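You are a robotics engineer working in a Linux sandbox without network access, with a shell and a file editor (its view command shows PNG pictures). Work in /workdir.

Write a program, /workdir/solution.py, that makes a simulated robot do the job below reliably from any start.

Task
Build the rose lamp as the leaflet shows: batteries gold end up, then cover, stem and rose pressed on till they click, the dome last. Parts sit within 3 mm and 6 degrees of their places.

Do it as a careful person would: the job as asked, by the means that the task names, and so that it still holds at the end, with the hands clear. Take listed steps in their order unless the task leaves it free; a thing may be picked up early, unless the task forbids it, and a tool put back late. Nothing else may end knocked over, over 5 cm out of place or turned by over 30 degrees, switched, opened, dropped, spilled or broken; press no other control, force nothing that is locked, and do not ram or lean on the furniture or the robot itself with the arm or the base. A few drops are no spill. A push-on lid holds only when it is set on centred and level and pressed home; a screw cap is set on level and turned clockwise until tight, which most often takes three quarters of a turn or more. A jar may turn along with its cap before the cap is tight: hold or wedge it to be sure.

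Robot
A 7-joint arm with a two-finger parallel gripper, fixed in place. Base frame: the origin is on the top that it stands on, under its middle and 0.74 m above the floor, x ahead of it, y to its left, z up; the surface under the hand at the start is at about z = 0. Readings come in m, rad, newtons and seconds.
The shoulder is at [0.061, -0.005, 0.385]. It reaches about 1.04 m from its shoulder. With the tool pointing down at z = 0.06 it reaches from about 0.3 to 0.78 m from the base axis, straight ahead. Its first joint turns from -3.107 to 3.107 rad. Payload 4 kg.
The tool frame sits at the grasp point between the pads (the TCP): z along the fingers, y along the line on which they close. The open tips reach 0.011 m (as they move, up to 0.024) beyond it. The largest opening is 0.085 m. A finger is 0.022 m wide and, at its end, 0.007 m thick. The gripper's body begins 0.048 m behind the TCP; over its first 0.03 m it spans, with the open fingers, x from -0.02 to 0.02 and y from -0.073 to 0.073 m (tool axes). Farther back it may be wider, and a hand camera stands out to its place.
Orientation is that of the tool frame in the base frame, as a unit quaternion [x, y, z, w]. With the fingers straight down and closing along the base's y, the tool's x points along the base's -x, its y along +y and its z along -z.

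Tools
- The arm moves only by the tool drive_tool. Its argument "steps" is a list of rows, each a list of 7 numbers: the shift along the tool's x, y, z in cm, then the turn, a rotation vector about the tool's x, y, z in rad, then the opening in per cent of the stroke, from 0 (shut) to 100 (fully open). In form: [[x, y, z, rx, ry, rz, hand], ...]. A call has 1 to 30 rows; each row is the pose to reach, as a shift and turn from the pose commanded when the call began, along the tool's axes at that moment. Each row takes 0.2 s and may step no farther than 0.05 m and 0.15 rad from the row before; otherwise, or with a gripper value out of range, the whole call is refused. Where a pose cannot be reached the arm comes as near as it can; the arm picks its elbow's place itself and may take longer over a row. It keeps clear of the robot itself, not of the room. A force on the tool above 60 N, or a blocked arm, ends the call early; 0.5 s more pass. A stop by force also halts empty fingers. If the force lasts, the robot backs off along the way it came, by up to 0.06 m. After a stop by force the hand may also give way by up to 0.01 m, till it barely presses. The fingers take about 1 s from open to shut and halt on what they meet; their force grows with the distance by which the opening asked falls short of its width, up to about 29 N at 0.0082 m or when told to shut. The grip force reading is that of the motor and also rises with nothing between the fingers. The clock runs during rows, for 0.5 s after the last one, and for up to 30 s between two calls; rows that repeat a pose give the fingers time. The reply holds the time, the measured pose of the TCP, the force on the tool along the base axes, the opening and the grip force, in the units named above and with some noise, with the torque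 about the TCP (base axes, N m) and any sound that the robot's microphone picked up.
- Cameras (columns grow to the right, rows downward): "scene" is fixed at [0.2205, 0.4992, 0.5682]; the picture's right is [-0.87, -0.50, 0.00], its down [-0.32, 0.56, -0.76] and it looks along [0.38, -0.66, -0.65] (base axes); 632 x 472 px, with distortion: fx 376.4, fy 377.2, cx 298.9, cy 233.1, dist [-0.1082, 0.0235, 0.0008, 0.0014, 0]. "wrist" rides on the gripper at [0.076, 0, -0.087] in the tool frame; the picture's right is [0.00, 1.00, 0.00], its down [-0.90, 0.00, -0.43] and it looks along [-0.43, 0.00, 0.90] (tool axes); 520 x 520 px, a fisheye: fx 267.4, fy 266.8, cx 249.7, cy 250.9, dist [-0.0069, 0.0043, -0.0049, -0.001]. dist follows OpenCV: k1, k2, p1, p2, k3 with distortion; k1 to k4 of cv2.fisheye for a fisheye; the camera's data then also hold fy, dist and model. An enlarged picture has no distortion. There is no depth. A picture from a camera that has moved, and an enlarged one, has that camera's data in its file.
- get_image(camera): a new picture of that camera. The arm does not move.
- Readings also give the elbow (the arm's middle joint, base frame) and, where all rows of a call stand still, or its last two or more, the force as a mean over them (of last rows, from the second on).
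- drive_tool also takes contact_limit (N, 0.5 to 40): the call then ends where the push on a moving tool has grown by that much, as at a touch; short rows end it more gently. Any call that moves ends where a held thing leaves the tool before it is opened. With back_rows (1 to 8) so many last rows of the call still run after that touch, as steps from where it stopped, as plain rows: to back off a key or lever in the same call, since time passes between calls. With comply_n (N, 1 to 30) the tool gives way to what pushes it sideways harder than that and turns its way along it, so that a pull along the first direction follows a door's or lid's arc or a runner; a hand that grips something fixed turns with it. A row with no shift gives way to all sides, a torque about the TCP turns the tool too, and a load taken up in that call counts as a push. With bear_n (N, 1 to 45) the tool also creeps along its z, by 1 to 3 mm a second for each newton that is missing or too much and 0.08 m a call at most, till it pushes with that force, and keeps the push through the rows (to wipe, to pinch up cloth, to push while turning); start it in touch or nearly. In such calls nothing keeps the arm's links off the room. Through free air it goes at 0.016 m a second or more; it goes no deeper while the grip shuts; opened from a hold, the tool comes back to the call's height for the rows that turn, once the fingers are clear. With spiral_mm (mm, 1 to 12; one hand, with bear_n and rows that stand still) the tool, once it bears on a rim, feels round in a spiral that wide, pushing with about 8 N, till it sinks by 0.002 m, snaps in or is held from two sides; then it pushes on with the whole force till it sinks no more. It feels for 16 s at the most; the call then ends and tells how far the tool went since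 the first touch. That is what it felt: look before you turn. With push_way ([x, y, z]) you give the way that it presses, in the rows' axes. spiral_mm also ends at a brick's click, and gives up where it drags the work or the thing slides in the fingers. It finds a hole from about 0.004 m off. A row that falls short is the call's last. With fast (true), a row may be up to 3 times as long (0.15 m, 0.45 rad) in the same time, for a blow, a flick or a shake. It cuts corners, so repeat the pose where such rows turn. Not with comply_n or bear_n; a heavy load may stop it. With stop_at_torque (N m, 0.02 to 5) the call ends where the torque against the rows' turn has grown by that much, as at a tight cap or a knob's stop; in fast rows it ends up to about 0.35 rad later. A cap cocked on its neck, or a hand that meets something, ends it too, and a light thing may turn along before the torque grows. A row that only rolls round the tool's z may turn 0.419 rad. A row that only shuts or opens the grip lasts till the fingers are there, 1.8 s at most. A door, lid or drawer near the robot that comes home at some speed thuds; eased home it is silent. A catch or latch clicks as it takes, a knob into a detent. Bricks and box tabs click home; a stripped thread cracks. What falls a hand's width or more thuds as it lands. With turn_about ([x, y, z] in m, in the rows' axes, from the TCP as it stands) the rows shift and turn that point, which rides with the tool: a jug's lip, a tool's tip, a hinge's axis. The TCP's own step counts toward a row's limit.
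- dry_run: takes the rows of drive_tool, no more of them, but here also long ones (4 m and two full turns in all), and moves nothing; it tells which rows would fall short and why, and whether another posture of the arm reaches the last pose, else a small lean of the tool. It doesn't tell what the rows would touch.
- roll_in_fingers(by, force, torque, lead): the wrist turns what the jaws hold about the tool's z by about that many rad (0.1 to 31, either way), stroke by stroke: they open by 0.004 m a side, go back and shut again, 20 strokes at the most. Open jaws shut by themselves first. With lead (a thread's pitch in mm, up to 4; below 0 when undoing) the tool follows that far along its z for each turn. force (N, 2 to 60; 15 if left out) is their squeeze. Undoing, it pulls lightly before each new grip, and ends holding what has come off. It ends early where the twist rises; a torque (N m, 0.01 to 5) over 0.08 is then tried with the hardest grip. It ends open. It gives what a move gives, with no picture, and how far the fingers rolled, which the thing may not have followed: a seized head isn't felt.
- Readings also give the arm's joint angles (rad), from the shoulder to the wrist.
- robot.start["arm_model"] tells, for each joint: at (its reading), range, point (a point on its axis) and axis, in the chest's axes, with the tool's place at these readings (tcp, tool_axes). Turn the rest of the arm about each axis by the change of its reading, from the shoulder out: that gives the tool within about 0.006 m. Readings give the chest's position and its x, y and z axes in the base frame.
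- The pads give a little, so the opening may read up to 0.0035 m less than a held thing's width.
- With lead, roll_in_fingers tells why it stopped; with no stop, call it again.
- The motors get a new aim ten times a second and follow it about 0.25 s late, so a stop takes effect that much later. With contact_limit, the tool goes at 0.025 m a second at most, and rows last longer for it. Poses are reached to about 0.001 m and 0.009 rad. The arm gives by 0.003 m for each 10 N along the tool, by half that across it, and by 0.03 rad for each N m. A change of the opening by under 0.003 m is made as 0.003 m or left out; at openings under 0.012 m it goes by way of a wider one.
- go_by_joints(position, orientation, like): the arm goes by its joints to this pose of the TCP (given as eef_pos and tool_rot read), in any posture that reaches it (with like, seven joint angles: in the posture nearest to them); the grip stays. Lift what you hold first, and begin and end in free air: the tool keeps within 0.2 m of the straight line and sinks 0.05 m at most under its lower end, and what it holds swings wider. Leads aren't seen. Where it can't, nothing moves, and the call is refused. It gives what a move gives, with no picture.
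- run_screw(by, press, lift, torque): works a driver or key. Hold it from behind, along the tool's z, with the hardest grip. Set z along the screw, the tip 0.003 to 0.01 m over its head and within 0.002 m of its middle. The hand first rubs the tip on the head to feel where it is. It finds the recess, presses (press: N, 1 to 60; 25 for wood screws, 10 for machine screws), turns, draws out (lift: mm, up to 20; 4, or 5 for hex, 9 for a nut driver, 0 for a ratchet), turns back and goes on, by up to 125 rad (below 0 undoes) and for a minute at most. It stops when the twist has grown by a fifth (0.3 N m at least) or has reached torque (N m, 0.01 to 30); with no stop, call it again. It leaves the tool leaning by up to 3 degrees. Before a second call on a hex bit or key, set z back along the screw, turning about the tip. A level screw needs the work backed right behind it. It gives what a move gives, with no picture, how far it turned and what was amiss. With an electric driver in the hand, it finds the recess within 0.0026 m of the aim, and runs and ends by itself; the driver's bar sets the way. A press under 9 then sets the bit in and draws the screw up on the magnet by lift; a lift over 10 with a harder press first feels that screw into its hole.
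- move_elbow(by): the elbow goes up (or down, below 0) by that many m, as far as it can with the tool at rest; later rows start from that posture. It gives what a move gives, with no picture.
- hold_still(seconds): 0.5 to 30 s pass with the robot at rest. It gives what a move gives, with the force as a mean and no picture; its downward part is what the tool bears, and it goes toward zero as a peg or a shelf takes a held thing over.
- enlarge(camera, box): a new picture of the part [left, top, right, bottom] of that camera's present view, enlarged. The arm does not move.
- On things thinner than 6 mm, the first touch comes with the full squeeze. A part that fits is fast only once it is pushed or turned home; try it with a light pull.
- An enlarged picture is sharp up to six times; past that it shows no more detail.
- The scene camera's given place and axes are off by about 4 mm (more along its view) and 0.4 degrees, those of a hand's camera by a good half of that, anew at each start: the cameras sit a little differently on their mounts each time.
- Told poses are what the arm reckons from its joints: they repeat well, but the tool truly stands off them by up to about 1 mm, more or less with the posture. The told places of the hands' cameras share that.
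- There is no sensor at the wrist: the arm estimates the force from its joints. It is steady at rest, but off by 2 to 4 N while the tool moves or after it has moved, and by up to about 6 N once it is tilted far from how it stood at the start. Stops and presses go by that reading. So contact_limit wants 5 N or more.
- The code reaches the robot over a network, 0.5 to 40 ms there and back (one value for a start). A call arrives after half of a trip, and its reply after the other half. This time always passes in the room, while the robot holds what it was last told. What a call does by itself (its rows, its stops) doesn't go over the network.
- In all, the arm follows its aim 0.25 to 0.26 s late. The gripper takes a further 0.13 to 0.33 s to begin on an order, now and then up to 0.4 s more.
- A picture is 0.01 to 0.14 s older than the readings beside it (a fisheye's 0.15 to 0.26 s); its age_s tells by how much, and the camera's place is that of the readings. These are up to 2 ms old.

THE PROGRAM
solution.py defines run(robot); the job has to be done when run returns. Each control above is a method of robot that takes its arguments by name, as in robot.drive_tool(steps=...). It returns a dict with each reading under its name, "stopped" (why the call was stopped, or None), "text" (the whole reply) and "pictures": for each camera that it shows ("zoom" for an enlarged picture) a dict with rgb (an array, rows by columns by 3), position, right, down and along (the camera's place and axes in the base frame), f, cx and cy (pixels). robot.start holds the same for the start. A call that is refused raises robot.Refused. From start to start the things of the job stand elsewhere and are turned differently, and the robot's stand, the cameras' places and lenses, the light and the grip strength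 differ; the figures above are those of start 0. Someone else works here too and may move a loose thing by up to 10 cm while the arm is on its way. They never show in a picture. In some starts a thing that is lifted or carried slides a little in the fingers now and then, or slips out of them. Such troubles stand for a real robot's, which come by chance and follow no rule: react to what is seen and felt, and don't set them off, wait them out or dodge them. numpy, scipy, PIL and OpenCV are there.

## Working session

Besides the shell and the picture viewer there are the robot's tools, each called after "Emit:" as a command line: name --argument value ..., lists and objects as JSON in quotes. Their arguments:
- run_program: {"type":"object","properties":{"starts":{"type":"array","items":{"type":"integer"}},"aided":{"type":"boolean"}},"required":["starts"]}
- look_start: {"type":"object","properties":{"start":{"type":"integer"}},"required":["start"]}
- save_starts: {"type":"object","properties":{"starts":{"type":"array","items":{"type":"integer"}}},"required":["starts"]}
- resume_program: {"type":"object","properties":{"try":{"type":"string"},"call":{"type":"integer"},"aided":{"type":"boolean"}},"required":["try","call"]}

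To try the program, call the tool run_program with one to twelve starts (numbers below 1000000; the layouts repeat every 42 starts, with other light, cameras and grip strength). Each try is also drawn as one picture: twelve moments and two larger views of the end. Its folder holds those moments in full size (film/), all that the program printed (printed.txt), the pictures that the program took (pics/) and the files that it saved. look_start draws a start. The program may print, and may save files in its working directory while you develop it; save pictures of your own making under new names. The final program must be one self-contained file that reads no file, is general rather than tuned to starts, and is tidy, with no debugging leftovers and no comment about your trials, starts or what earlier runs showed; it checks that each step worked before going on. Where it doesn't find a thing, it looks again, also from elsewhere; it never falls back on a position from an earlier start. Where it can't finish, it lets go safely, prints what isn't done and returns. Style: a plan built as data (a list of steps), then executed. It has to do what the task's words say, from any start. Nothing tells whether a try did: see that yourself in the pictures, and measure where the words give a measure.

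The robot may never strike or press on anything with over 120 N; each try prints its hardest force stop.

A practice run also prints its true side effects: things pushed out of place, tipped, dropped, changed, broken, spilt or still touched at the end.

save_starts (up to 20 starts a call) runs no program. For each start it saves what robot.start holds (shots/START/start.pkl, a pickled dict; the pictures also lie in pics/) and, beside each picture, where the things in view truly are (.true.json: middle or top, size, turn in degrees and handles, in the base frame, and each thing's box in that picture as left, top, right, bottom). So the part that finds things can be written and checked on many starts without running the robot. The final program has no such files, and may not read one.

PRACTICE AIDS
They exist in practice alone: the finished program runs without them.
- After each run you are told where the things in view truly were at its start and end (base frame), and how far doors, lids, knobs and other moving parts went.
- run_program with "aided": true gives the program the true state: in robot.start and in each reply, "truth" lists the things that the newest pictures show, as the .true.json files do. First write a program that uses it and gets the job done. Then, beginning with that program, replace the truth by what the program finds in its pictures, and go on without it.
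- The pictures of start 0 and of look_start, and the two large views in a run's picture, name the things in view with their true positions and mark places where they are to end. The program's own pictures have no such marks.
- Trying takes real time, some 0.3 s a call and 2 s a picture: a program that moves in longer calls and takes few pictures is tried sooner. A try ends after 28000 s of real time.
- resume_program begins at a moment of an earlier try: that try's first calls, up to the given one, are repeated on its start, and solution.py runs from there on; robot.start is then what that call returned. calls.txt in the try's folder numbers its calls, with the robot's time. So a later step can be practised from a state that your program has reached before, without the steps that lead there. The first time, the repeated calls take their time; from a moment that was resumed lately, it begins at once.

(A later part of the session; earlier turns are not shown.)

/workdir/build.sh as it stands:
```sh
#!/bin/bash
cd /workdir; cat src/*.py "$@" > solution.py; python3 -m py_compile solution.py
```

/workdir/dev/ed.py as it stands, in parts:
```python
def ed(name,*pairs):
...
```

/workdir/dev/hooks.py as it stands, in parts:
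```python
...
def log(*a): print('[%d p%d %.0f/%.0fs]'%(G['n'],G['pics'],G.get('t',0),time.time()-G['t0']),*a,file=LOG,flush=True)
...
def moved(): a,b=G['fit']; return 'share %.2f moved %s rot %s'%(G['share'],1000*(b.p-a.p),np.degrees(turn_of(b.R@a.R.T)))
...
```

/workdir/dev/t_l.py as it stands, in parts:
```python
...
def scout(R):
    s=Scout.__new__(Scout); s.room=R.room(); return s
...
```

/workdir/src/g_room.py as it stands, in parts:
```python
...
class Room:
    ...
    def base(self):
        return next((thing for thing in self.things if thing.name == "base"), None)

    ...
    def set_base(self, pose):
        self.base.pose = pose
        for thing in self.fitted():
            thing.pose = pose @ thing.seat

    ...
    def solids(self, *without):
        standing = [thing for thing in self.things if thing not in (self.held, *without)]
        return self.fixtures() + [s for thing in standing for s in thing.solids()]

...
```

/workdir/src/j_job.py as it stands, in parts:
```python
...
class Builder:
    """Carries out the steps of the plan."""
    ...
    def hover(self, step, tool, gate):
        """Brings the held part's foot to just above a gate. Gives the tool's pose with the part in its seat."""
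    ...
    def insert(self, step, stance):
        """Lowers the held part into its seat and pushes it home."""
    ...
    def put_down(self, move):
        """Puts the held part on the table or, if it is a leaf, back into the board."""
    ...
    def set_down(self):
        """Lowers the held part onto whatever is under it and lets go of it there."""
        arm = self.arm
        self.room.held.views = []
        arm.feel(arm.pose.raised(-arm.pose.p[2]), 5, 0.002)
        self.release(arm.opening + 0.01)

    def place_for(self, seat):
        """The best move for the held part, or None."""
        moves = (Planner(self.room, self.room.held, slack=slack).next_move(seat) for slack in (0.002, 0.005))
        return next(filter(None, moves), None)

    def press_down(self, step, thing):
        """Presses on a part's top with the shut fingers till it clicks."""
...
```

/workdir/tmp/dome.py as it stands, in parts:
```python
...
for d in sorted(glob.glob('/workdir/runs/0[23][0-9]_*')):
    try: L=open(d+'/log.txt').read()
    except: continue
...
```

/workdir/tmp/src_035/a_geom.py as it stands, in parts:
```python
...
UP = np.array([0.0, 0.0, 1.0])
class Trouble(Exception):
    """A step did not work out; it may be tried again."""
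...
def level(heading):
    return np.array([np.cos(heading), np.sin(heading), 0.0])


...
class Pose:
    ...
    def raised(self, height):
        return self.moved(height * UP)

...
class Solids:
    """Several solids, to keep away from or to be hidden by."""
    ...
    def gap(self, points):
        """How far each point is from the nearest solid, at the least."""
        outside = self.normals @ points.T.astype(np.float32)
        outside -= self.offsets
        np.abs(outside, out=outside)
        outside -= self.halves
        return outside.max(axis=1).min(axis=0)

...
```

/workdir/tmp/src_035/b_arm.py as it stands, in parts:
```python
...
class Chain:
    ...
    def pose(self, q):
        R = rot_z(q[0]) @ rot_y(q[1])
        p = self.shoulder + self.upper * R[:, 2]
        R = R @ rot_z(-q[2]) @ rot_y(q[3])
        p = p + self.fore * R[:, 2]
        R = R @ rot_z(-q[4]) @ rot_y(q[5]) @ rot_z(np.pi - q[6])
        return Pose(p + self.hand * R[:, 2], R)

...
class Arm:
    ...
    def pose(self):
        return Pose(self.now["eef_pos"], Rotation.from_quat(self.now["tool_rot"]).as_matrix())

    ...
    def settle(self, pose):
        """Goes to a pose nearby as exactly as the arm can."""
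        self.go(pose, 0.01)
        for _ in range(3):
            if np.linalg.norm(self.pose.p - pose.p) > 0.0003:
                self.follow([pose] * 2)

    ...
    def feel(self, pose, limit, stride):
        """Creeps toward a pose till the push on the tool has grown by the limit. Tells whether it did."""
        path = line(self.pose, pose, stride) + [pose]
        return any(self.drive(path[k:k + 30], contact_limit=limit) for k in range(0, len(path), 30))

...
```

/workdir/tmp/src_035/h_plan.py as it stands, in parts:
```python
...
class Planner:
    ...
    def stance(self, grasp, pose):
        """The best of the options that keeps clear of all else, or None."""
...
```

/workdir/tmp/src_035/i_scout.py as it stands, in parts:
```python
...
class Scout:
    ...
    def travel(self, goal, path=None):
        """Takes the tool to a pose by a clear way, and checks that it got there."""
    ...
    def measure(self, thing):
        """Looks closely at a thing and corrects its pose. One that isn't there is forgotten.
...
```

```bash
cd /workdir; for f in runs/0[23]*/log.txt; do awk -v f=$f '/STEP/{s=$0; sub(/.*STEP /,"",s)} /TROUBLE.*no longer/{t=$0; sub(/.*TROUBLE /,"",t); print f, "|", s, "|", t}' $f; done | sed 's/runs\///; s/\/log.txt//' | tail -60; ls runs | wc -l; cat src/f_find.py
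```

```text
023_start43 | press the cover on | a part is no longer where it was
023_start43 | press the cover on | a part is no longer where it was
023_start43 | press the cover on | a part is no longer where it was
023_start43 | press the cover on | a part is no longer where it was
023_start43 | press the cover on | a part is no longer where it was
023_start43 | press the cover on | a part is no longer where it was
023_start43 | press the cover on | a part is no longer where it was
023_start43 | press the cover on | a part is no longer where it was
023_start43 | press the cover on | a part is no longer where it was
023_start43 | press the cover on | a part is no longer where it was
023_start43 | press the cover on | a part is no longer where it was
023_start43 | press the cover on | a part is no longer where it was
023_start43 | press the cover on | a part is no longer where it was
023_start43 | press the cover on | a part is no longer where it was
023_start43 | press the cover on | a part is no longer where it was
023_start43 | press the cover on | a part is no longer where it was
023_start43 | press the cover on | a part is no longer where it was
023_start47 | press the cover on | a part is no longer where it was
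023_start60 | press the stem on | a part is no longer where it was
023_start60 | press the stem on | a part is no longer where it was
023_start60 | press the stem on | a part is no longer where it was
023_start60 | press the stem on | the stem is no longer where it was
023_start60 | press the stem on | the stem is no longer where it was
023_start60 | press the stem on | a part is no longer where it was
023_start71 | press the cover on | a part is no longer where it was
023_start71 | press the cover on | a part is no longer where it was
023_start71 | press the cover on | a part is no longer where it was
023_start71 | press the cover on | a part is no longer where it was
024_start47 | press the cover on | a part is no longer where it was
024_start48 | press the rose on | the rose is no longer where it was
024_start53 | press the cover on | the cover is no longer where it was
024_start55 | press the stem on | the stem is no longer where it was
024_start71 | stand battery 3 in its well, gold end up | the battery is no longer where it was
024_start71 | stand battery 3 in its well, gold end up | the battery is no longer where it was
025_start44 | push leaf 2 into its slot | a part is no longer where it was
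025_start71 | push leaf 1 into its slot | a part is no longer where it was
029_start104 | press the stem on | the base is no longer where it was
029_start104 | press the stem on | the base is no longer where it was
029_start104 | press the stem on | the base is no longer where it was
029_start104 | press the stem on | the base is no longer where it was
029_start84 | press the cover on | a part is no longer where it was
029_start84 | press the cover on | a part is no longer where it was
030_start91 | press the stem on | a part is no longer where it was
030_start95 | set the dome over it all | a part is no longer where it was
031_start88 | press the stem on | the base is no longer where it was
031_start88 | press the stem on | the base is no longer where it was
031_start88 | press the stem on | the base is no longer where it was
031_start88 | press the stem on | the base is no longer where it was
031_start91 | press the cover on | a part is no longer where it was
032_start98 | put battery 1 in, gold end up | the base is no longer where it was
032_start98 | put battery 1 in, gold end up | the base is no longer where it was
032_start98 | put battery 1 in, gold end up | the base is no longer where it was
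032_start98 | put battery 2 in, gold end up | the base is no longer where it was
032_start98 | put battery 2 in, gold end up | the base is no longer where it was
032_start98 | put battery 2 in, gold end up | the base is no longer where it was
032_start98 | put battery 2 in, gold end up | the base is no longer where it was
032_start98 | put battery 3 in, gold end up | the base is no longer where it was
032_start98 | put battery 3 in, gold end up | a part is no longer where it was
032_start98 | put battery 3 in, gold end up | the battery is no longer where it was
034_start135 | press the cover on | the cover is no longer where it was
198


# ---------------------------------------------------------------- finding things

CELL = 0.005
GRID = np.stack(np.meshgrid(np.arange(-0.2, 1.15, CELL), np.arange(-1.0, 1.0, CELL), [0.0]), -1)[:, :, 0]


def map_of(views, colour, height=0.0):
    """A colour as seen from straight above, for what lies at this height."""
    total, count = np.zeros((2, *GRID.shape[:2]), np.float32)
    for view in views:
        pixels = view.pixels(GRID + height * UP)
        seen = view.shows(pixels) * sample(view.clear().astype(np.float32), pixels)
        total += seen * sample(view.colour(colour), pixels)
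        count += seen
    return total / np.maximum(count, 1)


def match_plate(image, fields, yaws):
    """Where a pattern of rectangles (weight, x from, x to, y from, y to) fits a map best, and how well."""
    reach = int(np.hypot(*np.abs(np.array(fields)[:, 1:].reshape(-1, 2, 2)).max(axis=(0, 2))) / CELL) + 1
    offsets = CELL * np.stack(np.meshgrid(*[np.arange(-reach, reach + 1)] * 2, [0]), -1)[:, :, 0]

    def best_at(yaw):
        x, y, _ = np.moveaxis(offsets @ rot_z(yaw), -1, 0)
        pattern = sum(w * soft(np.minimum(x - x0, x1 - x), CELL / 2) * soft(np.minimum(y - y0, y1 - y), CELL / 2)
                      for w, x0, x1, y0, y1 in fields)
        score = cv2.filter2D(image, -1, pattern / pattern.clip(0).sum(), borderType=cv2.BORDER_CONSTANT)
        cell = np.unravel_index(score.argmax(), score.shape)
        return score[cell], yaw, cell

    _, yaw, _ = max(map(best_at, yaws))
    score, yaw, cell = max(map(best_at, yaw + rad(np.arange(-4, 5))))
    return Pose(GRID[cell], rot_z(yaw)), score


def find_board(views):
    x, y, _ = BOARD
    fields = [(2, -x, x, -y, y), (-1, -x - 0.03, x + 0.03, -y - 0.03, y + 0.03)]
    return match_plate(map_of(views, "board", BOARD_TOP), fields, rad(np.arange(0, 180, 6)))


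def find_table(views):
    """The cells of the grid that belong to the table's top."""
    wood = cv2.morphologyEx((map_of(views, "table") > 0.5).astype(np.uint8), cv2.MORPH_CLOSE, np.ones((3, 3)))
    borders, _ = cv2.findContours(wood, cv2.RETR_EXTERNAL, cv2.CHAIN_APPROX_NONE)
    return cv2.fillPoly(np.zeros_like(wood), sorted(borders, key=cv2.contourArea)[-1:], 1)


def find_leaflet(views, table, board):
    """The middle of the leaflet's lower edge, with y pointing to its back. It stands at one end of the board."""
    within = np.zeros_like(table)
    if table.any():
        cv2.fillConvexPoly(within, cv2.convexHull(cv2.findNonZero(table)), 1)
    within = cv2.erode(within, np.ones((5, 5))) * (np.linalg.norm(GRID - board.p, axis=2) < 0.5)
    fields = [(2, -0.21, 0.21, 0, 0.04), (-1, -0.25, 0.25, -0.03, 0.04)]
    under = np.all(np.abs(board.inv().at(GRID)[..., :2]) < BOARD[:2], axis=2)
    image = np.where(table | under, -1, within * map_of(views, "paper")).astype(np.float32)
    return match_plate(image / 2, fields, board.yaw + np.add.outer([0, np.pi], rad(np.arange(-18, 19, 6))).ravel())


class Search:
    """Looks for parts in some pictures, leaving out what the known things account for."""

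    def __init__(self, room, views, known):
        self.room, self.views, self.known = room, views, list(known)
        self.masks = {}

    def free(self, view, colour):
        """The pixels in which a colour is not accounted for."""
        if (view, colour) not in self.masks:
            taken = np.zeros(view.rgb.shape[:2], np.uint8)
            for thing in self.known:
                if colour in thing.kind.colours and (thing.middle - view.pose.p) @ view.pose.axis > 0.03:
                    window, labels = thing.kind.shape.stamp(view, thing.pose, thing.floor)
                    width = 1 + 2 * int(1 + 0.002 * view.f[0] / np.linalg.norm(thing.middle - view.pose.p))
                    mine = (thing.kind.shape.colours == colour)[labels].astype(np.uint8)
                    taken[window] |= cv2.dilate(mine, np.ones((width, width), np.uint8))
            self.masks[view, colour] = view.clear() & (taken == 0)
        return self.masks[view, colour]

    def agreement(self, thing, view):
        """How well the colours in a picture agree with a thing, from 0 to 1; None where it can't tell."""
        if not view.shows(view.pixels(thing.middle), 8):
            return None
        shape = thing.kind.shape
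        window, labels = shape.stamp(view, thing.pose, thing.floor)
        both = either = shown = drawn = 0
        for colour in thing.kind.colours:
            mine = (shape.colours == colour)[labels]
            free = self.free(view, colour)[window] & ~shape.vague[labels]
            seen = view.colour(colour)[window] * free
            area, overlap = np.count_nonzero(mine & free), seen[mine].sum()
            both, either = both + overlap, either + area + seen.sum() - overlap
            shown, drawn = shown + area, drawn + np.count_nonzero(mine)
        return both / either if shown > max(10, 0.4 * drawn) else None

    def likeness(self, thing):
        """The agreement over all pictures, leaving out the worst few: there it may be hidden."""
        scores = sorted(s for s in (self.agreement(thing, view) for view in self.views) if s is not None)
        scores = scores[len(scores) // 3:]
        return sum(scores) / max(len(scores), min(2, len(self.views)))

    def blobs(self, view, kind):
        """The middles of the patches in a picture that have the colour and about the size of a kind."""
        colour = kind.colours[0]
        mask = ((view.colour(colour) > 0.4) & self.free(view, colour)).astype(np.uint8)
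        _, _, stats, centres = cv2.connectedComponentsWithStats(mask)
        spots = view.ground(centres[1:], kind.middle / 1000)
        size = np.sqrt(stats[1:, cv2.CC_STAT_AREA]) * np.linalg.norm(spots - view.pose.p, axis=1) / view.f[0]
        return centres[1:][(size > max(0.005, 0.6e-3 * kind.bulk[-1][0])) & (size < 0.11) & (stats[1:, -1] > 12)]

    def guesses(self, name, view, pixel):
        """For each way that a part may rest under a pixel: the part, turned in the ways that differ."""
        kind = KIT[name]
        for floor in (0.0, BOARD_TOP, FELT, DECK):
            sunk = [Rest(0, -kind.sockets[floor])] if floor in kind.sockets else []
            for tilt, foot, turn, _ in kind.rests + sunk:
                R = rot_y(rad(tilt)) @ rot_z(rad(turn))
                spot = view.ground(pixel, floor + (foot + kind.middle * R[2, 2]) / 1000)
                if self.room.may_rest(spot, floor):
                    yaws = np.arange(0, 360, 30) if tilt % 180 else np.arange(0, 180, 22.5) if name == "leaf" else [0]
                    turned = [rot_z(yaw) @ R for yaw in rad(yaws)]
                    yield [Thing(name, Pose(spot - R[:, 2] * kind.middle / 1000, R), floor) for R in turned]

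    def polish(self, thing, propped=False):
        """Shifts and turns a guess for as long as it gets more likely; one that may be propped is also tilted."""
        best = self.likeness(thing)
        turns = thing.name == "leaf" or abs(thing.pose.axis[2]) < 0.95
        moves = np.diag([0.002, 0.002, 0.002, 0.16, 0.16, 0.16])[[True, True, propped, propped, propped, turns]]
        for scale, move, sign in product((1, 1, 0.5) * (1 + propped), moves, (1, -1)):
            step = Pose(scale * sign * move[:3], spin(scale * sign * move[3:]))
            for _ in range(4):
                about = Pose(thing.middle)
                other = Thing(thing.name, about @ step @ about.inv() @ thing.pose, thing.floor)
                score = self.likeness(other)
                if score <= best:
                    break
                best, thing = score, other
        return best, thing

    def candidates(self, name, near=None, radius=0.03):
        """The likely places of a kind, best first, each with its likeness."""
        found, tried = [], set()
        for view in self.views:
            for pixel in self.blobs(view, KIT[name]):
                for turned in self.guesses(name, view, pixel):
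                    spot = turned[0].middle
                    cell = (*np.round(spot / [0.004, 0.004, 0.001]), round(turned[0].pose.axis[2], 1))
                    if cell in tried or (near is not None and np.linalg.norm((spot - near)[:2]) > radius):
                        continue
                    score, k = max((self.agreement(thing, view) or 0, k) for k, thing in enumerate(turned))
                    if score > 0.15:
                        tried.add(cell)
                        found.append((self.likeness(turned[k]), turned[k]))
        chosen = []
        for score, thing in sorted(found, key=lambda pair: -pair[0]):
            if score > 0.12 and len(chosen) < 4 + 2 * KIT[name].count and not any(
                    np.all(np.abs(thing.middle - other.middle) < [0.01, 0.01, 0.001])
                    and abs(thing.pose.axis[2] - other.pose.axis[2]) < 0.2 for other in chosen):
                chosen.append(thing)
        return sorted(map(self.polish, chosen), key=lambda pair: -pair[0])

    def accept(self, thing):
        self.known.append(thing)
        self.masks = {key: mask for key, mask in self.masks.items() if key[1] not in thing.kind.colours}
```

```bash
cd /workdir; cp -r src tmp/src_036; cat > tmp/e.py <<'EOF'
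import sys; sys.path.insert(0,'/workdir/dev')
from ed import ed
ed('j',
'''        if share < 0.3 or np.linalg.norm(room.base.pose.p - before.p) > 0.004:
            room.set_base(before)
            scout.measure(room.base)
''','''        if share < 0.22 or np.linalg.norm(room.base.pose.p - before.p) > 0.004:
            room.set_base(before)
            room.base.views = []
''',
'''        if not arm.clicked and arm.pose.p[2] > max(entered, tool.p[2] + 0.004):
''','''        unseen_slide = 0.011 if step.part == "dome" else 0.004
        if not arm.clicked and arm.pose.p[2] > max(entered, tool.p[2] + unseen_slide):
''',
'''                if room.base and not room.base.views:
                    self.scout.measure(room.base)
''','''                if room.base and not room.base.views:
                    if room.held and room.held.name == "dome":  # the base is hard to make out through the glass
                        self.put_aside()
                    self.scout.measure(room.base)
''',
('    def press_down(self','    def press_down(self'),
'''    def put_aside(self):
        """Carries the held part, high over all else, to a free place on the table."""
        move = self.place_for(None)
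        if move is None:
            return self.set_down()
        self.scout.travel(move.stance.tool.raised(0.14))
        self.put_down(move)

''',
'''            move = self.room.held and self.place_for(None)
            if move:
                self.put_down(move)
''','''            if self.room.held:
                self.put_aside()
''')
ed('g',
'''        room = np.minimum(Solids(self.solids(thing)[1:]).gap(spots + 0.01 * UP), inside)
''','''        room = np.minimum(Solids(self.solids(thing)[1:]).gap(spots + 0.01 * UP), inside)
        if self.base and not self.base.views:  # it may have been moved
            room = np.minimum(room, np.linalg.norm(spots - self.base.pose.p, axis=1) - 0.13)
''')
EOF
python3 tmp/e.py; grep -n "def put_aside" -A10 src/j_job.py; cat runs/036_start168/calls.txt | sed -n '655,665p'; grep -c . runs/036_start168/calls.txt; cat dev/drop.py | head -40
```

```text
279:    def put_aside(self):
280-        """Carries the held part, high over all else, to a free place on the table."""
281-        move = self.place_for(None)
282-        if move is None:
283-            return self.set_down()
284-        self.scout.travel(move.stance.tool.raised(0.14))
285-        self.put_down(move)
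286-
287-    def press_down(self, step, thing):
288-        """Presses on a part's top with the shut fingers till it clicks."""
289-        arm = self.arm
655 1098.5 s drive_tool
656 1099.2 s drive_tool
657 1099.3 s enlarge
658 1105.3 s drive_tool
659 1106.0 s drive_tool
660 1106.0 s enlarge
661 1106.8 s drive_tool
662 1106.8 s enlarge
663 1110.6 s drive_tool
664 1111.3 s drive_tool
665 1111.4 s get_image
1183

# ---- test: drop things on purpose, somewhere on the way
CHANCE={'leaf':0.6,'cover':0.6,'battery':0.25,'rose':0.6,'stem':0.4,'dome':0.3}
_deliver=Builder.deliver
def deliver(s,step):
    th=s.room.held
    if 'rng' not in G: G['rng']=np.random.default_rng(int(1e7*abs(s.room.board.p[0]))%100000); G['seen']=set()
    if id(step) not in G['seen']:
        G['seen'].add(id(step))
        if G['rng'].random()<CHANCE[th.name]:
            m=Planner(s.room,th,slack=0.002).next_move(s.seat(step)); path=m and s.room.route(s.arm.pose,m.stance.tool.raised(step.gates[0]+0.02),s.arm.opening)
            f=G['rng'].random()**2*(0.15 if th.name=='dome' else 0.8)
            if path: s.arm.follow(path[:int(f*len(path))])
            s.arm.grip(s.arm.opening+0.016); s.arm.follow([s.arm.pose]*3); s.arm.grip(0.0); log('DROPPED',th.name,'at',1000*s.arm.pose.p); raise Trouble('dropped')
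    return _deliver(s,step)
Builder.deliver=deliver
```

```bash
cd /workdir; cat > dev/domet.py <<'EOF'

# ---- test: the dome is first set on off centre, or the base is doubted while the dome is held, or it has slid
def mode(s):
    if 'rng' not in G:
        G['rng']=np.random.default_rng(int(1e7*abs(s.room.board.p[0]))%100000); G['mode']=G['rng'].choice(['off','off','doubt','slide']); log('MODE',G['mode'])
    return G['mode']
_line_up=Builder.line_up
def line_up(s,step,tool):
    r=_line_up(s,step,tool)
    if step.part=='dome' and mode(s)=='doubt' and not G.get('did'):
        G['k']=G.get('k',0)+1
        if G['k']>=G.setdefault('when',G['rng'].integers(1,4)):
            G['did']=True; s.room.base.views=[]; raise Trouble('forced doubt')
    return r
Builder.line_up=line_up
_insert=Builder.insert
def insert(s,step,stance):
    if step.part=='dome' and mode(s)=='off' and not G.get('did'):
        G['did']=True
        s.scout.travel(stance.tool.raised(step.gates[0]+0.02)); tool=s.line_up(step,stance.tool)
        for gate in step.gates: tool=s.hover(step,tool,gate)
        off=G['rng'].uniform(0.005,0.008)*level(G['rng'].uniform(0,6.28)); log('OFF',1000*off)
        s.arm.settle(tool.raised(0.012).moved(off)); s.arm.feel(tool.moved(off),5,0.001); return
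    return _insert(s,step,stance)
Builder.insert=insert
_pick=Builder.pick
def pick(s,th,move):
    grip=s.arm.grip
    if th.name=='dome' and mode(s)=='slide':
        x=G['rng'].uniform(4,9)/1000
        def g(o):
            if o==0.0: s.arm.settle(s.arm.pose.raised(x)); log('SLID',th.name,'%.1f'%(1000*x))
            return grip(o)
        s.arm.grip=g
    try: return _pick(s,th,move)
    finally: s.arm.__dict__.pop('grip',None)
Builder.pick=pick
EOF
./build.sh dev/hooks.py dev/domet.py
```

```text
(no output)
```

Emit:
run_program --starts '[168,175,169,170,172,174,176,177,178,179,180,181]' --aided true

```text
start 168: the program ran to its end; ended at 1184 s after 708 calls; force stops 0; side effects: none; picture: runs/037_start168/film.png
truly, at the start (base frame, m): lamp base middle [0.442, -0.002, 0.02], turned 150.0 degrees; battery middle [0.492, 0.315, 0.025], turned -40.0 degrees; battery middle [0.52, 0.385, 0.025], turned 146.0 degrees; battery middle [0.499, 0.201, 0.029], turned -135.0 degrees; leaf pick middle [0.675, 0.18, 0.042], turned -135.0 degrees; leaf pick middle [0.633, 0.138, 0.042], turned -135.0 degrees; lamp dome middle [0.411, -0.201, 0.072], turned 63.0 degrees; battery cover middle [0.651, 0.056, 0.037], turned -135.0 degrees; light stem middle [0.751, 0.221, 0.006], turned -19.0 degrees; lamp rose middle [0.745, 0.139, 0.038], turned 5.0 degrees; lamp parts board middle [0.612, 0.159, 0.009], turned -135.0 degrees
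truly, at the end (base frame, m): lamp base middle [0.442, -0.002, 0.02], turned 150.0 degrees; leaf pick middle [0.409, 0.017, 0.058], turned 150.0 degrees; leaf pick middle [0.475, -0.02, 0.059], turned -30.0 degrees; lamp dome middle [0.445, 0.011, 0.103], turned 92.0 degrees; battery cover middle [0.442, -0.002, 0.053], turned 159.0 degrees; light stem middle [0.442, -0.002, 0.082], turned 58.0 degrees; lamp rose middle [0.442, -0.002, 0.113], turned 128.0 degrees; rose lamp leaflet middle [0.728, -0.099, 0.133], turned -135.0 degrees; lamp parts board middle [0.612, 0.159, 0.009], turned -135.0 degrees

start 175: the program ran to its end; ended at 1239 s after 721 calls; force stops 0; side effects: none; picture: runs/037_start175/film.png
truly, at the start (base frame, m): lamp base middle [0.216, 0.285, 0.02], turned 172.0 degrees; battery middle [0.166, 0.644, 0.025], turned 55.0 degrees; battery middle [0.232, 0.671, 0.025], turned 102.0 degrees; battery middle [0.313, 0.703, 0.025], turned 10.0 degrees; leaf pick middle [0.35, 0.605, 0.042], turned -90.0 degrees; leaf pick middle [0.35, 0.545, 0.042], turned -90.0 degrees; lamp dome middle [0.374, 0.213, 0.072], turned 90.0 degrees; battery cover middle [0.42, 0.5, 0.037], turned -90.0 degrees; light stem middle [0.421, 0.672, 0.006], turned 166.0 degrees; lamp rose middle [0.303, 0.497, 0.038], turned 4.0 degrees; rose lamp leaflet middle [0.579, 0.472, 0.133], turned -90.0 degrees; lamp parts board middle [0.32, 0.545, 0.009], turned -90.0 degrees
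truly, at the end (base frame, m): lamp base middle [0.217, 0.286, 0.02], turned 171.0 degrees; leaf pick middle [0.255, 0.28, 0.058], turned 172.0 degrees; leaf pick middle [0.179, 0.292, 0.058], turned -9.0 degrees; lamp dome middle [0.216, 0.286, 0.099], turned 106.0 degrees; battery cover middle [0.217, 0.286, 0.053], turned -5.0 degrees; lamp rose middle [0.217, 0.287, 0.113], turned 15.0 degrees; lamp parts board middle [0.32, 0.545, 0.009], turned -90.0 degrees; rose lamp leaflet middle [0.579, 0.472, 0.133], turned -90.0 degrees
set the dome over it all: forced doubt

start 169: the program ran to its end; ended at 1058 s after 642 calls; force stops 0; side effects: none; picture: runs/037_start169/film.png
truly, at the start (base frame, m): lamp base middle [0.342, 0.183, 0.02], turned -21.0 degrees; battery middle [0.509, 0.471, 0.025], turned 132.0 degrees; battery middle [0.503, 0.342, 0.029], turned -137.0 degrees; battery middle [0.463, 0.304, 0.029], turned -137.0 degrees; leaf pick middle [0.639, 0.276, 0.042], turned -137.0 degrees; leaf pick middle [0.595, 0.235, 0.042], turned -137.0 degrees; lamp dome middle [0.36, -0.036, 0.072], turned 57.0 degrees; battery cover middle [0.609, 0.153, 0.037], turned -137.0 degrees; light stem middle [0.514, 0.256, 0.029], turned -137.0 degrees; lamp rose middle [0.679, 0.352, 0.02], turned -141.0 degrees; rose lamp leaflet middle [0.693, 0.007, 0.133], turned -135.0 degrees; lamp parts board middle [0.574, 0.257, 0.009], turned -137.0 degrees
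truly, at the end (base frame, m): lamp base middle [0.342, 0.184, 0.02], turned -21.0 degrees; leaf pick middle [0.378, 0.17, 0.058], turned 159.0 degrees; leaf pick middle [0.307, 0.197, 0.058], turned -21.0 degrees; lamp dome middle [0.35, 0.179, 0.103], turned 86.0 degrees; battery cover middle [0.342, 0.184, 0.053], turned -148.0 degrees; light stem middle [0.342, 0.184, 0.082], turned -132.0 degrees; lamp rose middle [0.342, 0.184, 0.113], turned -22.0 degrees; lamp parts board middle [0.575, 0.257, 0.009], turned -137.0 degrees; rose lamp leaflet middle [0.693, 0.007, 0.133], turned -135.0 degrees

start 170: the program ran to its end; ended at 1130 s after 676 calls; force stops 0; side effects: none; picture: runs/037_start170/film.png
truly, at the start (base frame, m): lamp base middle [0.488, 0.075, 0.02], turned 148.0 degrees; battery middle [0.636, 0.383, 0.025], turned -24.0 degrees; battery middle [0.516, 0.362, 0.025], turned 16.0 degrees; battery middle [0.708, 0.346, 0.025], turned 110.0 degrees; leaf pick middle [0.711, 0.216, 0.042], turned -135.0 degrees; leaf pick middle [0.668, 0.173, 0.042], turned -135.0 degrees; lamp dome middle [0.434, -0.127, 0.072], turned -106.0 degrees; battery cover middle [0.686, 0.092, 0.037], turned -135.0 degrees; light stem middle [0.587, 0.191, 0.029], turned -135.0 degrees; lamp rose middle [0.749, 0.166, 0.038], turned -130.0 degrees; lamp parts board middle [0.647, 0.194, 0.009], turned -135.0 degrees; rose lamp leaflet middle [0.763, -0.064, 0.133], turned -135.0 degrees
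truly, at the end (base frame, m): lamp base middle [0.489, 0.075, 0.02], turned 148.0 degrees; leaf pick middle [0.522, 0.055, 0.058], turned 148.0 degrees; leaf pick middle [0.456, 0.095, 0.058], turned 148.0 degrees; lamp dome middle [0.489, 0.075, 0.099], turned -83.0 degrees; battery cover middle [0.489, 0.075, 0.053], turned 137.0 degrees; light stem middle [0.489, 0.075, 0.082], turned -140.0 degrees; lamp rose middle [0.489, 0.075, 0.113], turned 11.0 degrees; lamp parts board middle [0.647, 0.194, 0.009], turned -135.0 degrees; rose lamp leaflet middle [0.763, -0.064, 0.133], turned -135.0 degrees
set the dome over it all: forced doubt

start 172: the program ran to its end; ended at 1179 s after 706 calls; force stops 0; side effects: none; picture: runs/037_start172/film.png
truly, at the start (base frame, m): lamp base middle [0.348, -0.142, 0.02], turned -5.0 degrees; battery middle [0.593, -0.013, 0.025], turned 165.0 degrees; battery middle [0.644, -0.039, 0.025], turned -40.0 degrees; battery middle [0.707, -0.136, 0.025], turned -10.0 degrees; leaf pick middle [0.605, -0.3, 0.042], turned -180.0 degrees; leaf pick middle [0.545, -0.3, 0.042], turned 180.0 degrees; lamp dome middle [0.182, -0.286, 0.072], turned -164.0 degrees; battery cover middle [0.5, -0.37, 0.037], turned 180.0 degrees; light stem middle [0.675, -0.237, 0.006], turned 94.0 degrees; lamp rose middle [0.589, -0.375, 0.038], turned 135.0 degrees; lamp parts board middle [0.545, -0.27, 0.009], turned -180.0 degrees
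truly, at the end (base frame, m): lamp base middle [0.348, -0.142, 0.02], turned -5.0 degrees; leaf pick middle [0.387, -0.146, 0.058], turned -5.0 degrees; leaf pick middle [0.31, -0.139, 0.058], turned 176.0 degrees; lamp dome middle [0.348, -0.142, 0.099], turned -76.0 degrees; battery cover middle [0.348, -0.142, 0.053], turned 166.0 degrees; light stem middle [0.348, -0.142, 0.082], turned 72.0 degrees; lamp rose middle [0.348, -0.142, 0.113], turned 42.0 degrees; lamp parts board middle [0.545, -0.27, 0.009], turned -180.0 degrees; rose lamp leaflet middle [0.45, -0.533, 0.133], turned -179.0 degrees
set the dome over it all: forced doubt

start 174: the program ran to its end; ended at 1004 s after 598 calls; force stops 0; side effects: none; picture: runs/037_start174/film.png
truly, at the start (base frame, m): lamp base middle [0.383, 0.169, 0.02], turned -13.0 degrees; battery middle [0.505, 0.424, 0.025], turned 17.0 degrees; battery middle [0.653, 0.447, 0.025], turned 87.0 degrees; battery middle [0.812, 0.329, 0.025], turned -24.0 degrees; leaf pick middle [0.705, 0.276, 0.042], turned -135.0 degrees; leaf pick middle [0.662, 0.234, 0.042], turned -135.0 degrees; lamp dome middle [0.43, -0.076, 0.072], turned 127.0 degrees; battery cover middle [0.68, 0.152, 0.037], turned -135.0 degrees; light stem middle [0.581, 0.251, 0.029], turned -135.0 degrees; lamp rose middle [0.672, 0.329, 0.038], turned -148.0 degrees; lamp parts board middle [0.641, 0.255, 0.009], turned -135.0 degrees
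truly, at the end (base frame, m): lamp base middle [0.383, 0.17, 0.02], turned -13.0 degrees; leaf pick middle [0.42, 0.161, 0.058], turned 166.0 degrees; leaf pick middle [0.346, 0.178, 0.058], turned 167.0 degrees; lamp dome middle [0.383, 0.171, 0.099], turned 156.0 degrees; battery cover middle [0.383, 0.17, 0.053], turned 141.0 degrees; light stem middle [0.383, 0.17, 0.082], turned -168.0 degrees; lamp rose middle [0.383, 0.17, 0.113], turned 65.0 degrees; lamp parts board middle [0.64, 0.254, 0.009], turned -135.0 degrees; rose lamp leaflet middle [0.773, 0.016, 0.133], turned -136.0 degrees

start 176: the program ran to its end; ended at 1493 s after 901 calls; force stops 0; side effects: none; picture: runs/037_start176/film.png
truly, at the start (base frame, m): lamp base middle [0.335, 0.173, 0.02], turned 4.0 degrees; battery middle [0.599, 0.414, 0.025], turned 151.0 degrees; battery middle [0.411, 0.43, 0.025], turned -96.0 degrees; battery middle [0.447, 0.352, 0.025], turned 88.0 degrees; leaf pick middle [0.64, 0.286, 0.042], turned -135.0 degrees; leaf pick middle [0.598, 0.244, 0.042], turned -135.0 degrees; lamp dome middle [0.401, -0.036, 0.072], turned -125.0 degrees; battery cover middle [0.615, 0.163, 0.037], turned -135.0 degrees; light stem middle [0.516, 0.262, 0.029], turned -135.0 degrees; lamp rose middle [0.573, 0.467, 0.02], turned -168.0 degrees; lamp parts board middle [0.576, 0.265, 0.009], turned -135.0 degrees; rose lamp leaflet middle [0.693, 0.007, 0.133], turned -135.0 degrees
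truly, at the end (base frame, m): lamp base middle [0.335, 0.173, 0.02], turned 4.0 degrees; leaf pick middle [0.373, 0.176, 0.058], turned -176.0 degrees; leaf pick middle [0.296, 0.171, 0.058], turned 4.0 degrees; lamp dome middle [0.334, 0.173, 0.099], turned 15.0 degrees; battery cover middle [0.335, 0.173, 0.053], turned -152.0 degrees; light stem middle [0.335, 0.173, 0.082], turned -132.0 degrees; lamp rose middle [0.335, 0.173, 0.113], turned -148.0 degrees; lamp parts board middle [0.576, 0.265, 0.009], turned -135.0 degrees; rose lamp leaflet middle [0.693, 0.007, 0.133], turned -135.0 degrees
put battery 3 in, gold end up: a part is no longer where it was
set the dome over it all: the dome does not sit right
set the dome over it all: the dome is no longer where it was
set the dome over it all: a part is no longer where it was

start 177: the program ran to its end; ended at 1202 s after 707 calls; force stops 0; side effects: none; picture: runs/037_start177/film.png
truly, at the start (base frame, m): lamp base middle [0.485, 0.123, 0.02], turned 41.0 degrees; battery middle [0.557, 0.462, 0.025], turned 34.0 degrees; battery middle [0.631, 0.46, 0.025], turned 106.0 degrees; battery middle [0.518, 0.355, 0.025], turned -102.0 degrees; leaf pick middle [0.711, 0.286, 0.042], turned -135.0 degrees; leaf pick middle [0.668, 0.244, 0.042], turned -135.0 degrees; lamp dome middle [0.377, -0.034, 0.072], turned -155.0 degrees; battery cover middle [0.686, 0.162, 0.037], turned -135.0 degrees; light stem middle [0.723, 0.395, 0.006], turned 96.0 degrees; lamp rose middle [0.772, 0.324, 0.02], turned -48.0 degrees; rose lamp leaflet middle [0.763, 0.007, 0.133], turned -135.0 degrees; lamp parts board middle [0.647, 0.265, 0.009], turned -135.0 degrees
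truly, at the end (base frame, m): lamp base middle [0.485, 0.123, 0.02], turned 41.0 degrees; leaf pick middle [0.514, 0.148, 0.058], turned 42.0 degrees; leaf pick middle [0.457, 0.098, 0.058], turned 42.0 degrees; lamp dome middle [0.493, 0.13, 0.103], turned -127.0 degrees; battery cover middle [0.485, 0.123, 0.053], turned 120.0 degrees; light stem middle [0.485, 0.123, 0.082], turned 99.0 degrees; lamp rose middle [0.485, 0.123, 0.113], turned 124.0 degrees; lamp parts board middle [0.647, 0.265, 0.009], turned -135.0 degrees; rose lamp leaflet middle [0.763, 0.007, 0.133], turned -135.0 degrees

start 178: the program ran to its end; ended at 1538 s after 916 calls; force stops 0; side effects: none; picture: runs/037_start178/film.png
truly, at the start (base frame, m): lamp base middle [0.378, -0.044, 0.02], turned -19.0 degrees; battery middle [0.785, -0.035, 0.025], turned 120.0 degrees; battery middle [0.686, 0.046, 0.025], turned 3.0 degrees; battery middle [0.595, -0.06, 0.029], turned -180.0 degrees; leaf pick middle [0.705, -0.2, 0.042], turned -180.0 degrees; leaf pick middle [0.645, -0.2, 0.042], turned -180.0 degrees; lamp dome middle [0.311, -0.212, 0.072], turned -167.0 degrees; battery cover middle [0.6, -0.27, 0.037], turned -180.0 degrees; light stem middle [0.777, -0.255, 0.006], turned -153.0 degrees; lamp rose middle [0.801, -0.111, 0.02], turned 173.0 degrees; rose lamp leaflet middle [0.558, -0.427, 0.133], turned 180.0 degrees; lamp parts board middle [0.645, -0.17, 0.009], turned -180.0 degrees
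truly, at the end (base frame, m): lamp base middle [0.378, -0.044, 0.02], turned -19.0 degrees; leaf pick middle [0.342, -0.031, 0.058], turned 160.0 degrees; leaf pick middle [0.414, -0.056, 0.058], turned -19.0 degrees; lamp dome middle [0.378, -0.044, 0.099], turned 116.0 degrees; battery cover middle [0.378, -0.044, 0.053], turned 135.0 degrees; lamp rose middle [0.379, -0.044, 0.113], turned 20.0 degrees; lamp parts board middle [0.645, -0.17, 0.009], turned -180.0 degrees; rose lamp leaflet middle [0.558, -0.427, 0.133], turned 180.0 degrees
set the dome over it all: the dome does not sit right
set the dome over it all: the dome touched down early

start 179: the program ran to its end; ended at 1086 s after 664 calls; force stops 0; side effects: none; picture: runs/037_start179/film.png
truly, at the start (base frame, m): lamp base middle [0.277, 0.111, 0.02], turned 92.0 degrees; battery middle [0.443, 0.493, 0.025], turned -120.0 degrees; battery middle [0.58, 0.362, 0.025], turned 137.0 degrees; battery middle [0.428, 0.272, 0.029], turned -135.0 degrees; leaf pick middle [0.605, 0.251, 0.042], turned -135.0 degrees; leaf pick middle [0.562, 0.209, 0.042], turned -135.0 degrees; lamp dome middle [0.315, -0.113, 0.072], turned -24.0 degrees; battery cover middle [0.58, 0.127, 0.037], turned -135.0 degrees; light stem middle [0.481, 0.226, 0.029], turned -135.0 degrees; lamp rose middle [0.659, 0.204, 0.038], turned -139.0 degrees; lamp parts board middle [0.541, 0.23, 0.009], turned -135.0 degrees
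truly, at the end (base frame, m): lamp base middle [0.277, 0.111, 0.02], turned 92.0 degrees; leaf pick middle [0.276, 0.15, 0.058], turned -88.0 degrees; leaf pick middle [0.279, 0.074, 0.058], turned -88.0 degrees; lamp dome middle [0.287, 0.117, 0.103], turned 18.0 degrees; battery cover middle [0.277, 0.111, 0.053], turned -166.0 degrees; light stem middle [0.277, 0.111, 0.082], turned -127.0 degrees; lamp rose middle [0.277, 0.111, 0.113], turned -33.0 degrees; lamp parts board middle [0.541, 0.23, 0.009], turned -135.0 degrees; rose lamp leaflet middle [0.657, -0.028, 0.133], turned -135.0 degrees

start 180: the program ran to its end; ended at 1343 s after 785 calls; force stops 0; side effects: none; picture: runs/037_start180/film.png
truly, at the start (base frame, m): lamp base middle [0.44, 0.153, 0.02], turned -51.0 degrees; battery middle [0.698, 0.409, 0.025], turned 100.0 degrees; battery middle [0.493, 0.427, 0.025], turned -116.0 degrees; battery middle [0.534, 0.307, 0.029], turned -135.0 degrees; leaf pick middle [0.711, 0.286, 0.042], turned -135.0 degrees; leaf pick middle [0.668, 0.244, 0.042], turned -135.0 degrees; lamp dome middle [0.424, -0.095, 0.072], turned 170.0 degrees; battery cover middle [0.686, 0.162, 0.037], turned -135.0 degrees; light stem middle [0.791, 0.31, 0.006], turned -46.0 degrees; lamp rose middle [0.677, 0.348, 0.038], turned -131.0 degrees
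truly, at the end (base frame, m): lamp base middle [0.438, 0.154, 0.02], turned -52.0 degrees; leaf pick middle [0.462, 0.124, 0.058], turned 129.0 degrees; leaf pick middle [0.415, 0.184, 0.058], turned 128.0 degrees; lamp dome middle [0.439, 0.154, 0.099], turned 1.0 degrees; battery cover middle [0.438, 0.154, 0.053], turned 132.0 degrees; light stem middle [0.438, 0.154, 0.082], turned -77.0 degrees; lamp rose middle [0.438, 0.154, 0.113], turned 89.0 degrees; lamp parts board middle [0.647, 0.265, 0.009], turned -135.0 degrees; rose lamp leaflet middle [0.763, 0.007, 0.133], turned -135.0 degrees
set the dome over it all: the dome does not sit right

start 181: the program ran to its end; ended at 1463 s after 870 calls; force stops 0; side effects: none; picture: runs/037_start181/film.png
truly, at the start (base frame, m): lamp base middle [0.338, 0.059, 0.02], turned -156.0 degrees; battery middle [0.669, 0.299, 0.025], turned -135.0 degrees; battery middle [0.459, 0.419, 0.025], turned 14.0 degrees; battery middle [0.499, 0.201, 0.029], turned -135.0 degrees; leaf pick middle [0.675, 0.18, 0.042], turned -135.0 degrees; leaf pick middle [0.633, 0.138, 0.042], turned -135.0 degrees; lamp dome middle [0.356, -0.173, 0.072], turned 156.0 degrees; battery cover middle [0.651, 0.056, 0.037], turned -135.0 degrees; light stem middle [0.628, 0.356, 0.006], turned 62.0 degrees; lamp rose middle [0.702, 0.237, 0.02], turned 144.0 degrees; lamp parts board middle [0.612, 0.159, 0.009], turned -135.0 degrees; rose lamp leaflet middle [0.716, -0.112, 0.133], turned -136.0 degrees
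truly, at the end (base frame, m): lamp base middle [0.338, 0.059, 0.02], turned -156.0 degrees; leaf pick middle [0.303, 0.044, 0.058], turned 23.0 degrees; leaf pick middle [0.373, 0.075, 0.058], turned -156.0 degrees; lamp dome middle [0.338, 0.059, 0.099], turned 166.0 degrees; battery cover middle [0.338, 0.059, 0.053], turned 162.0 degrees; lamp rose middle [0.338, 0.059, 0.113], turned -81.0 degrees; lamp parts board middle [0.612, 0.159, 0.009], turned -135.0 degrees; rose lamp leaflet middle [0.716, -0.112, 0.133], turned -136.0 degrees
press the cover on: the cover has slid in the fingers
press the stem on: the stem is no longer where it was
set the dome over it all: the dome does not sit right
set the dome over it all: the dome touched down early
```

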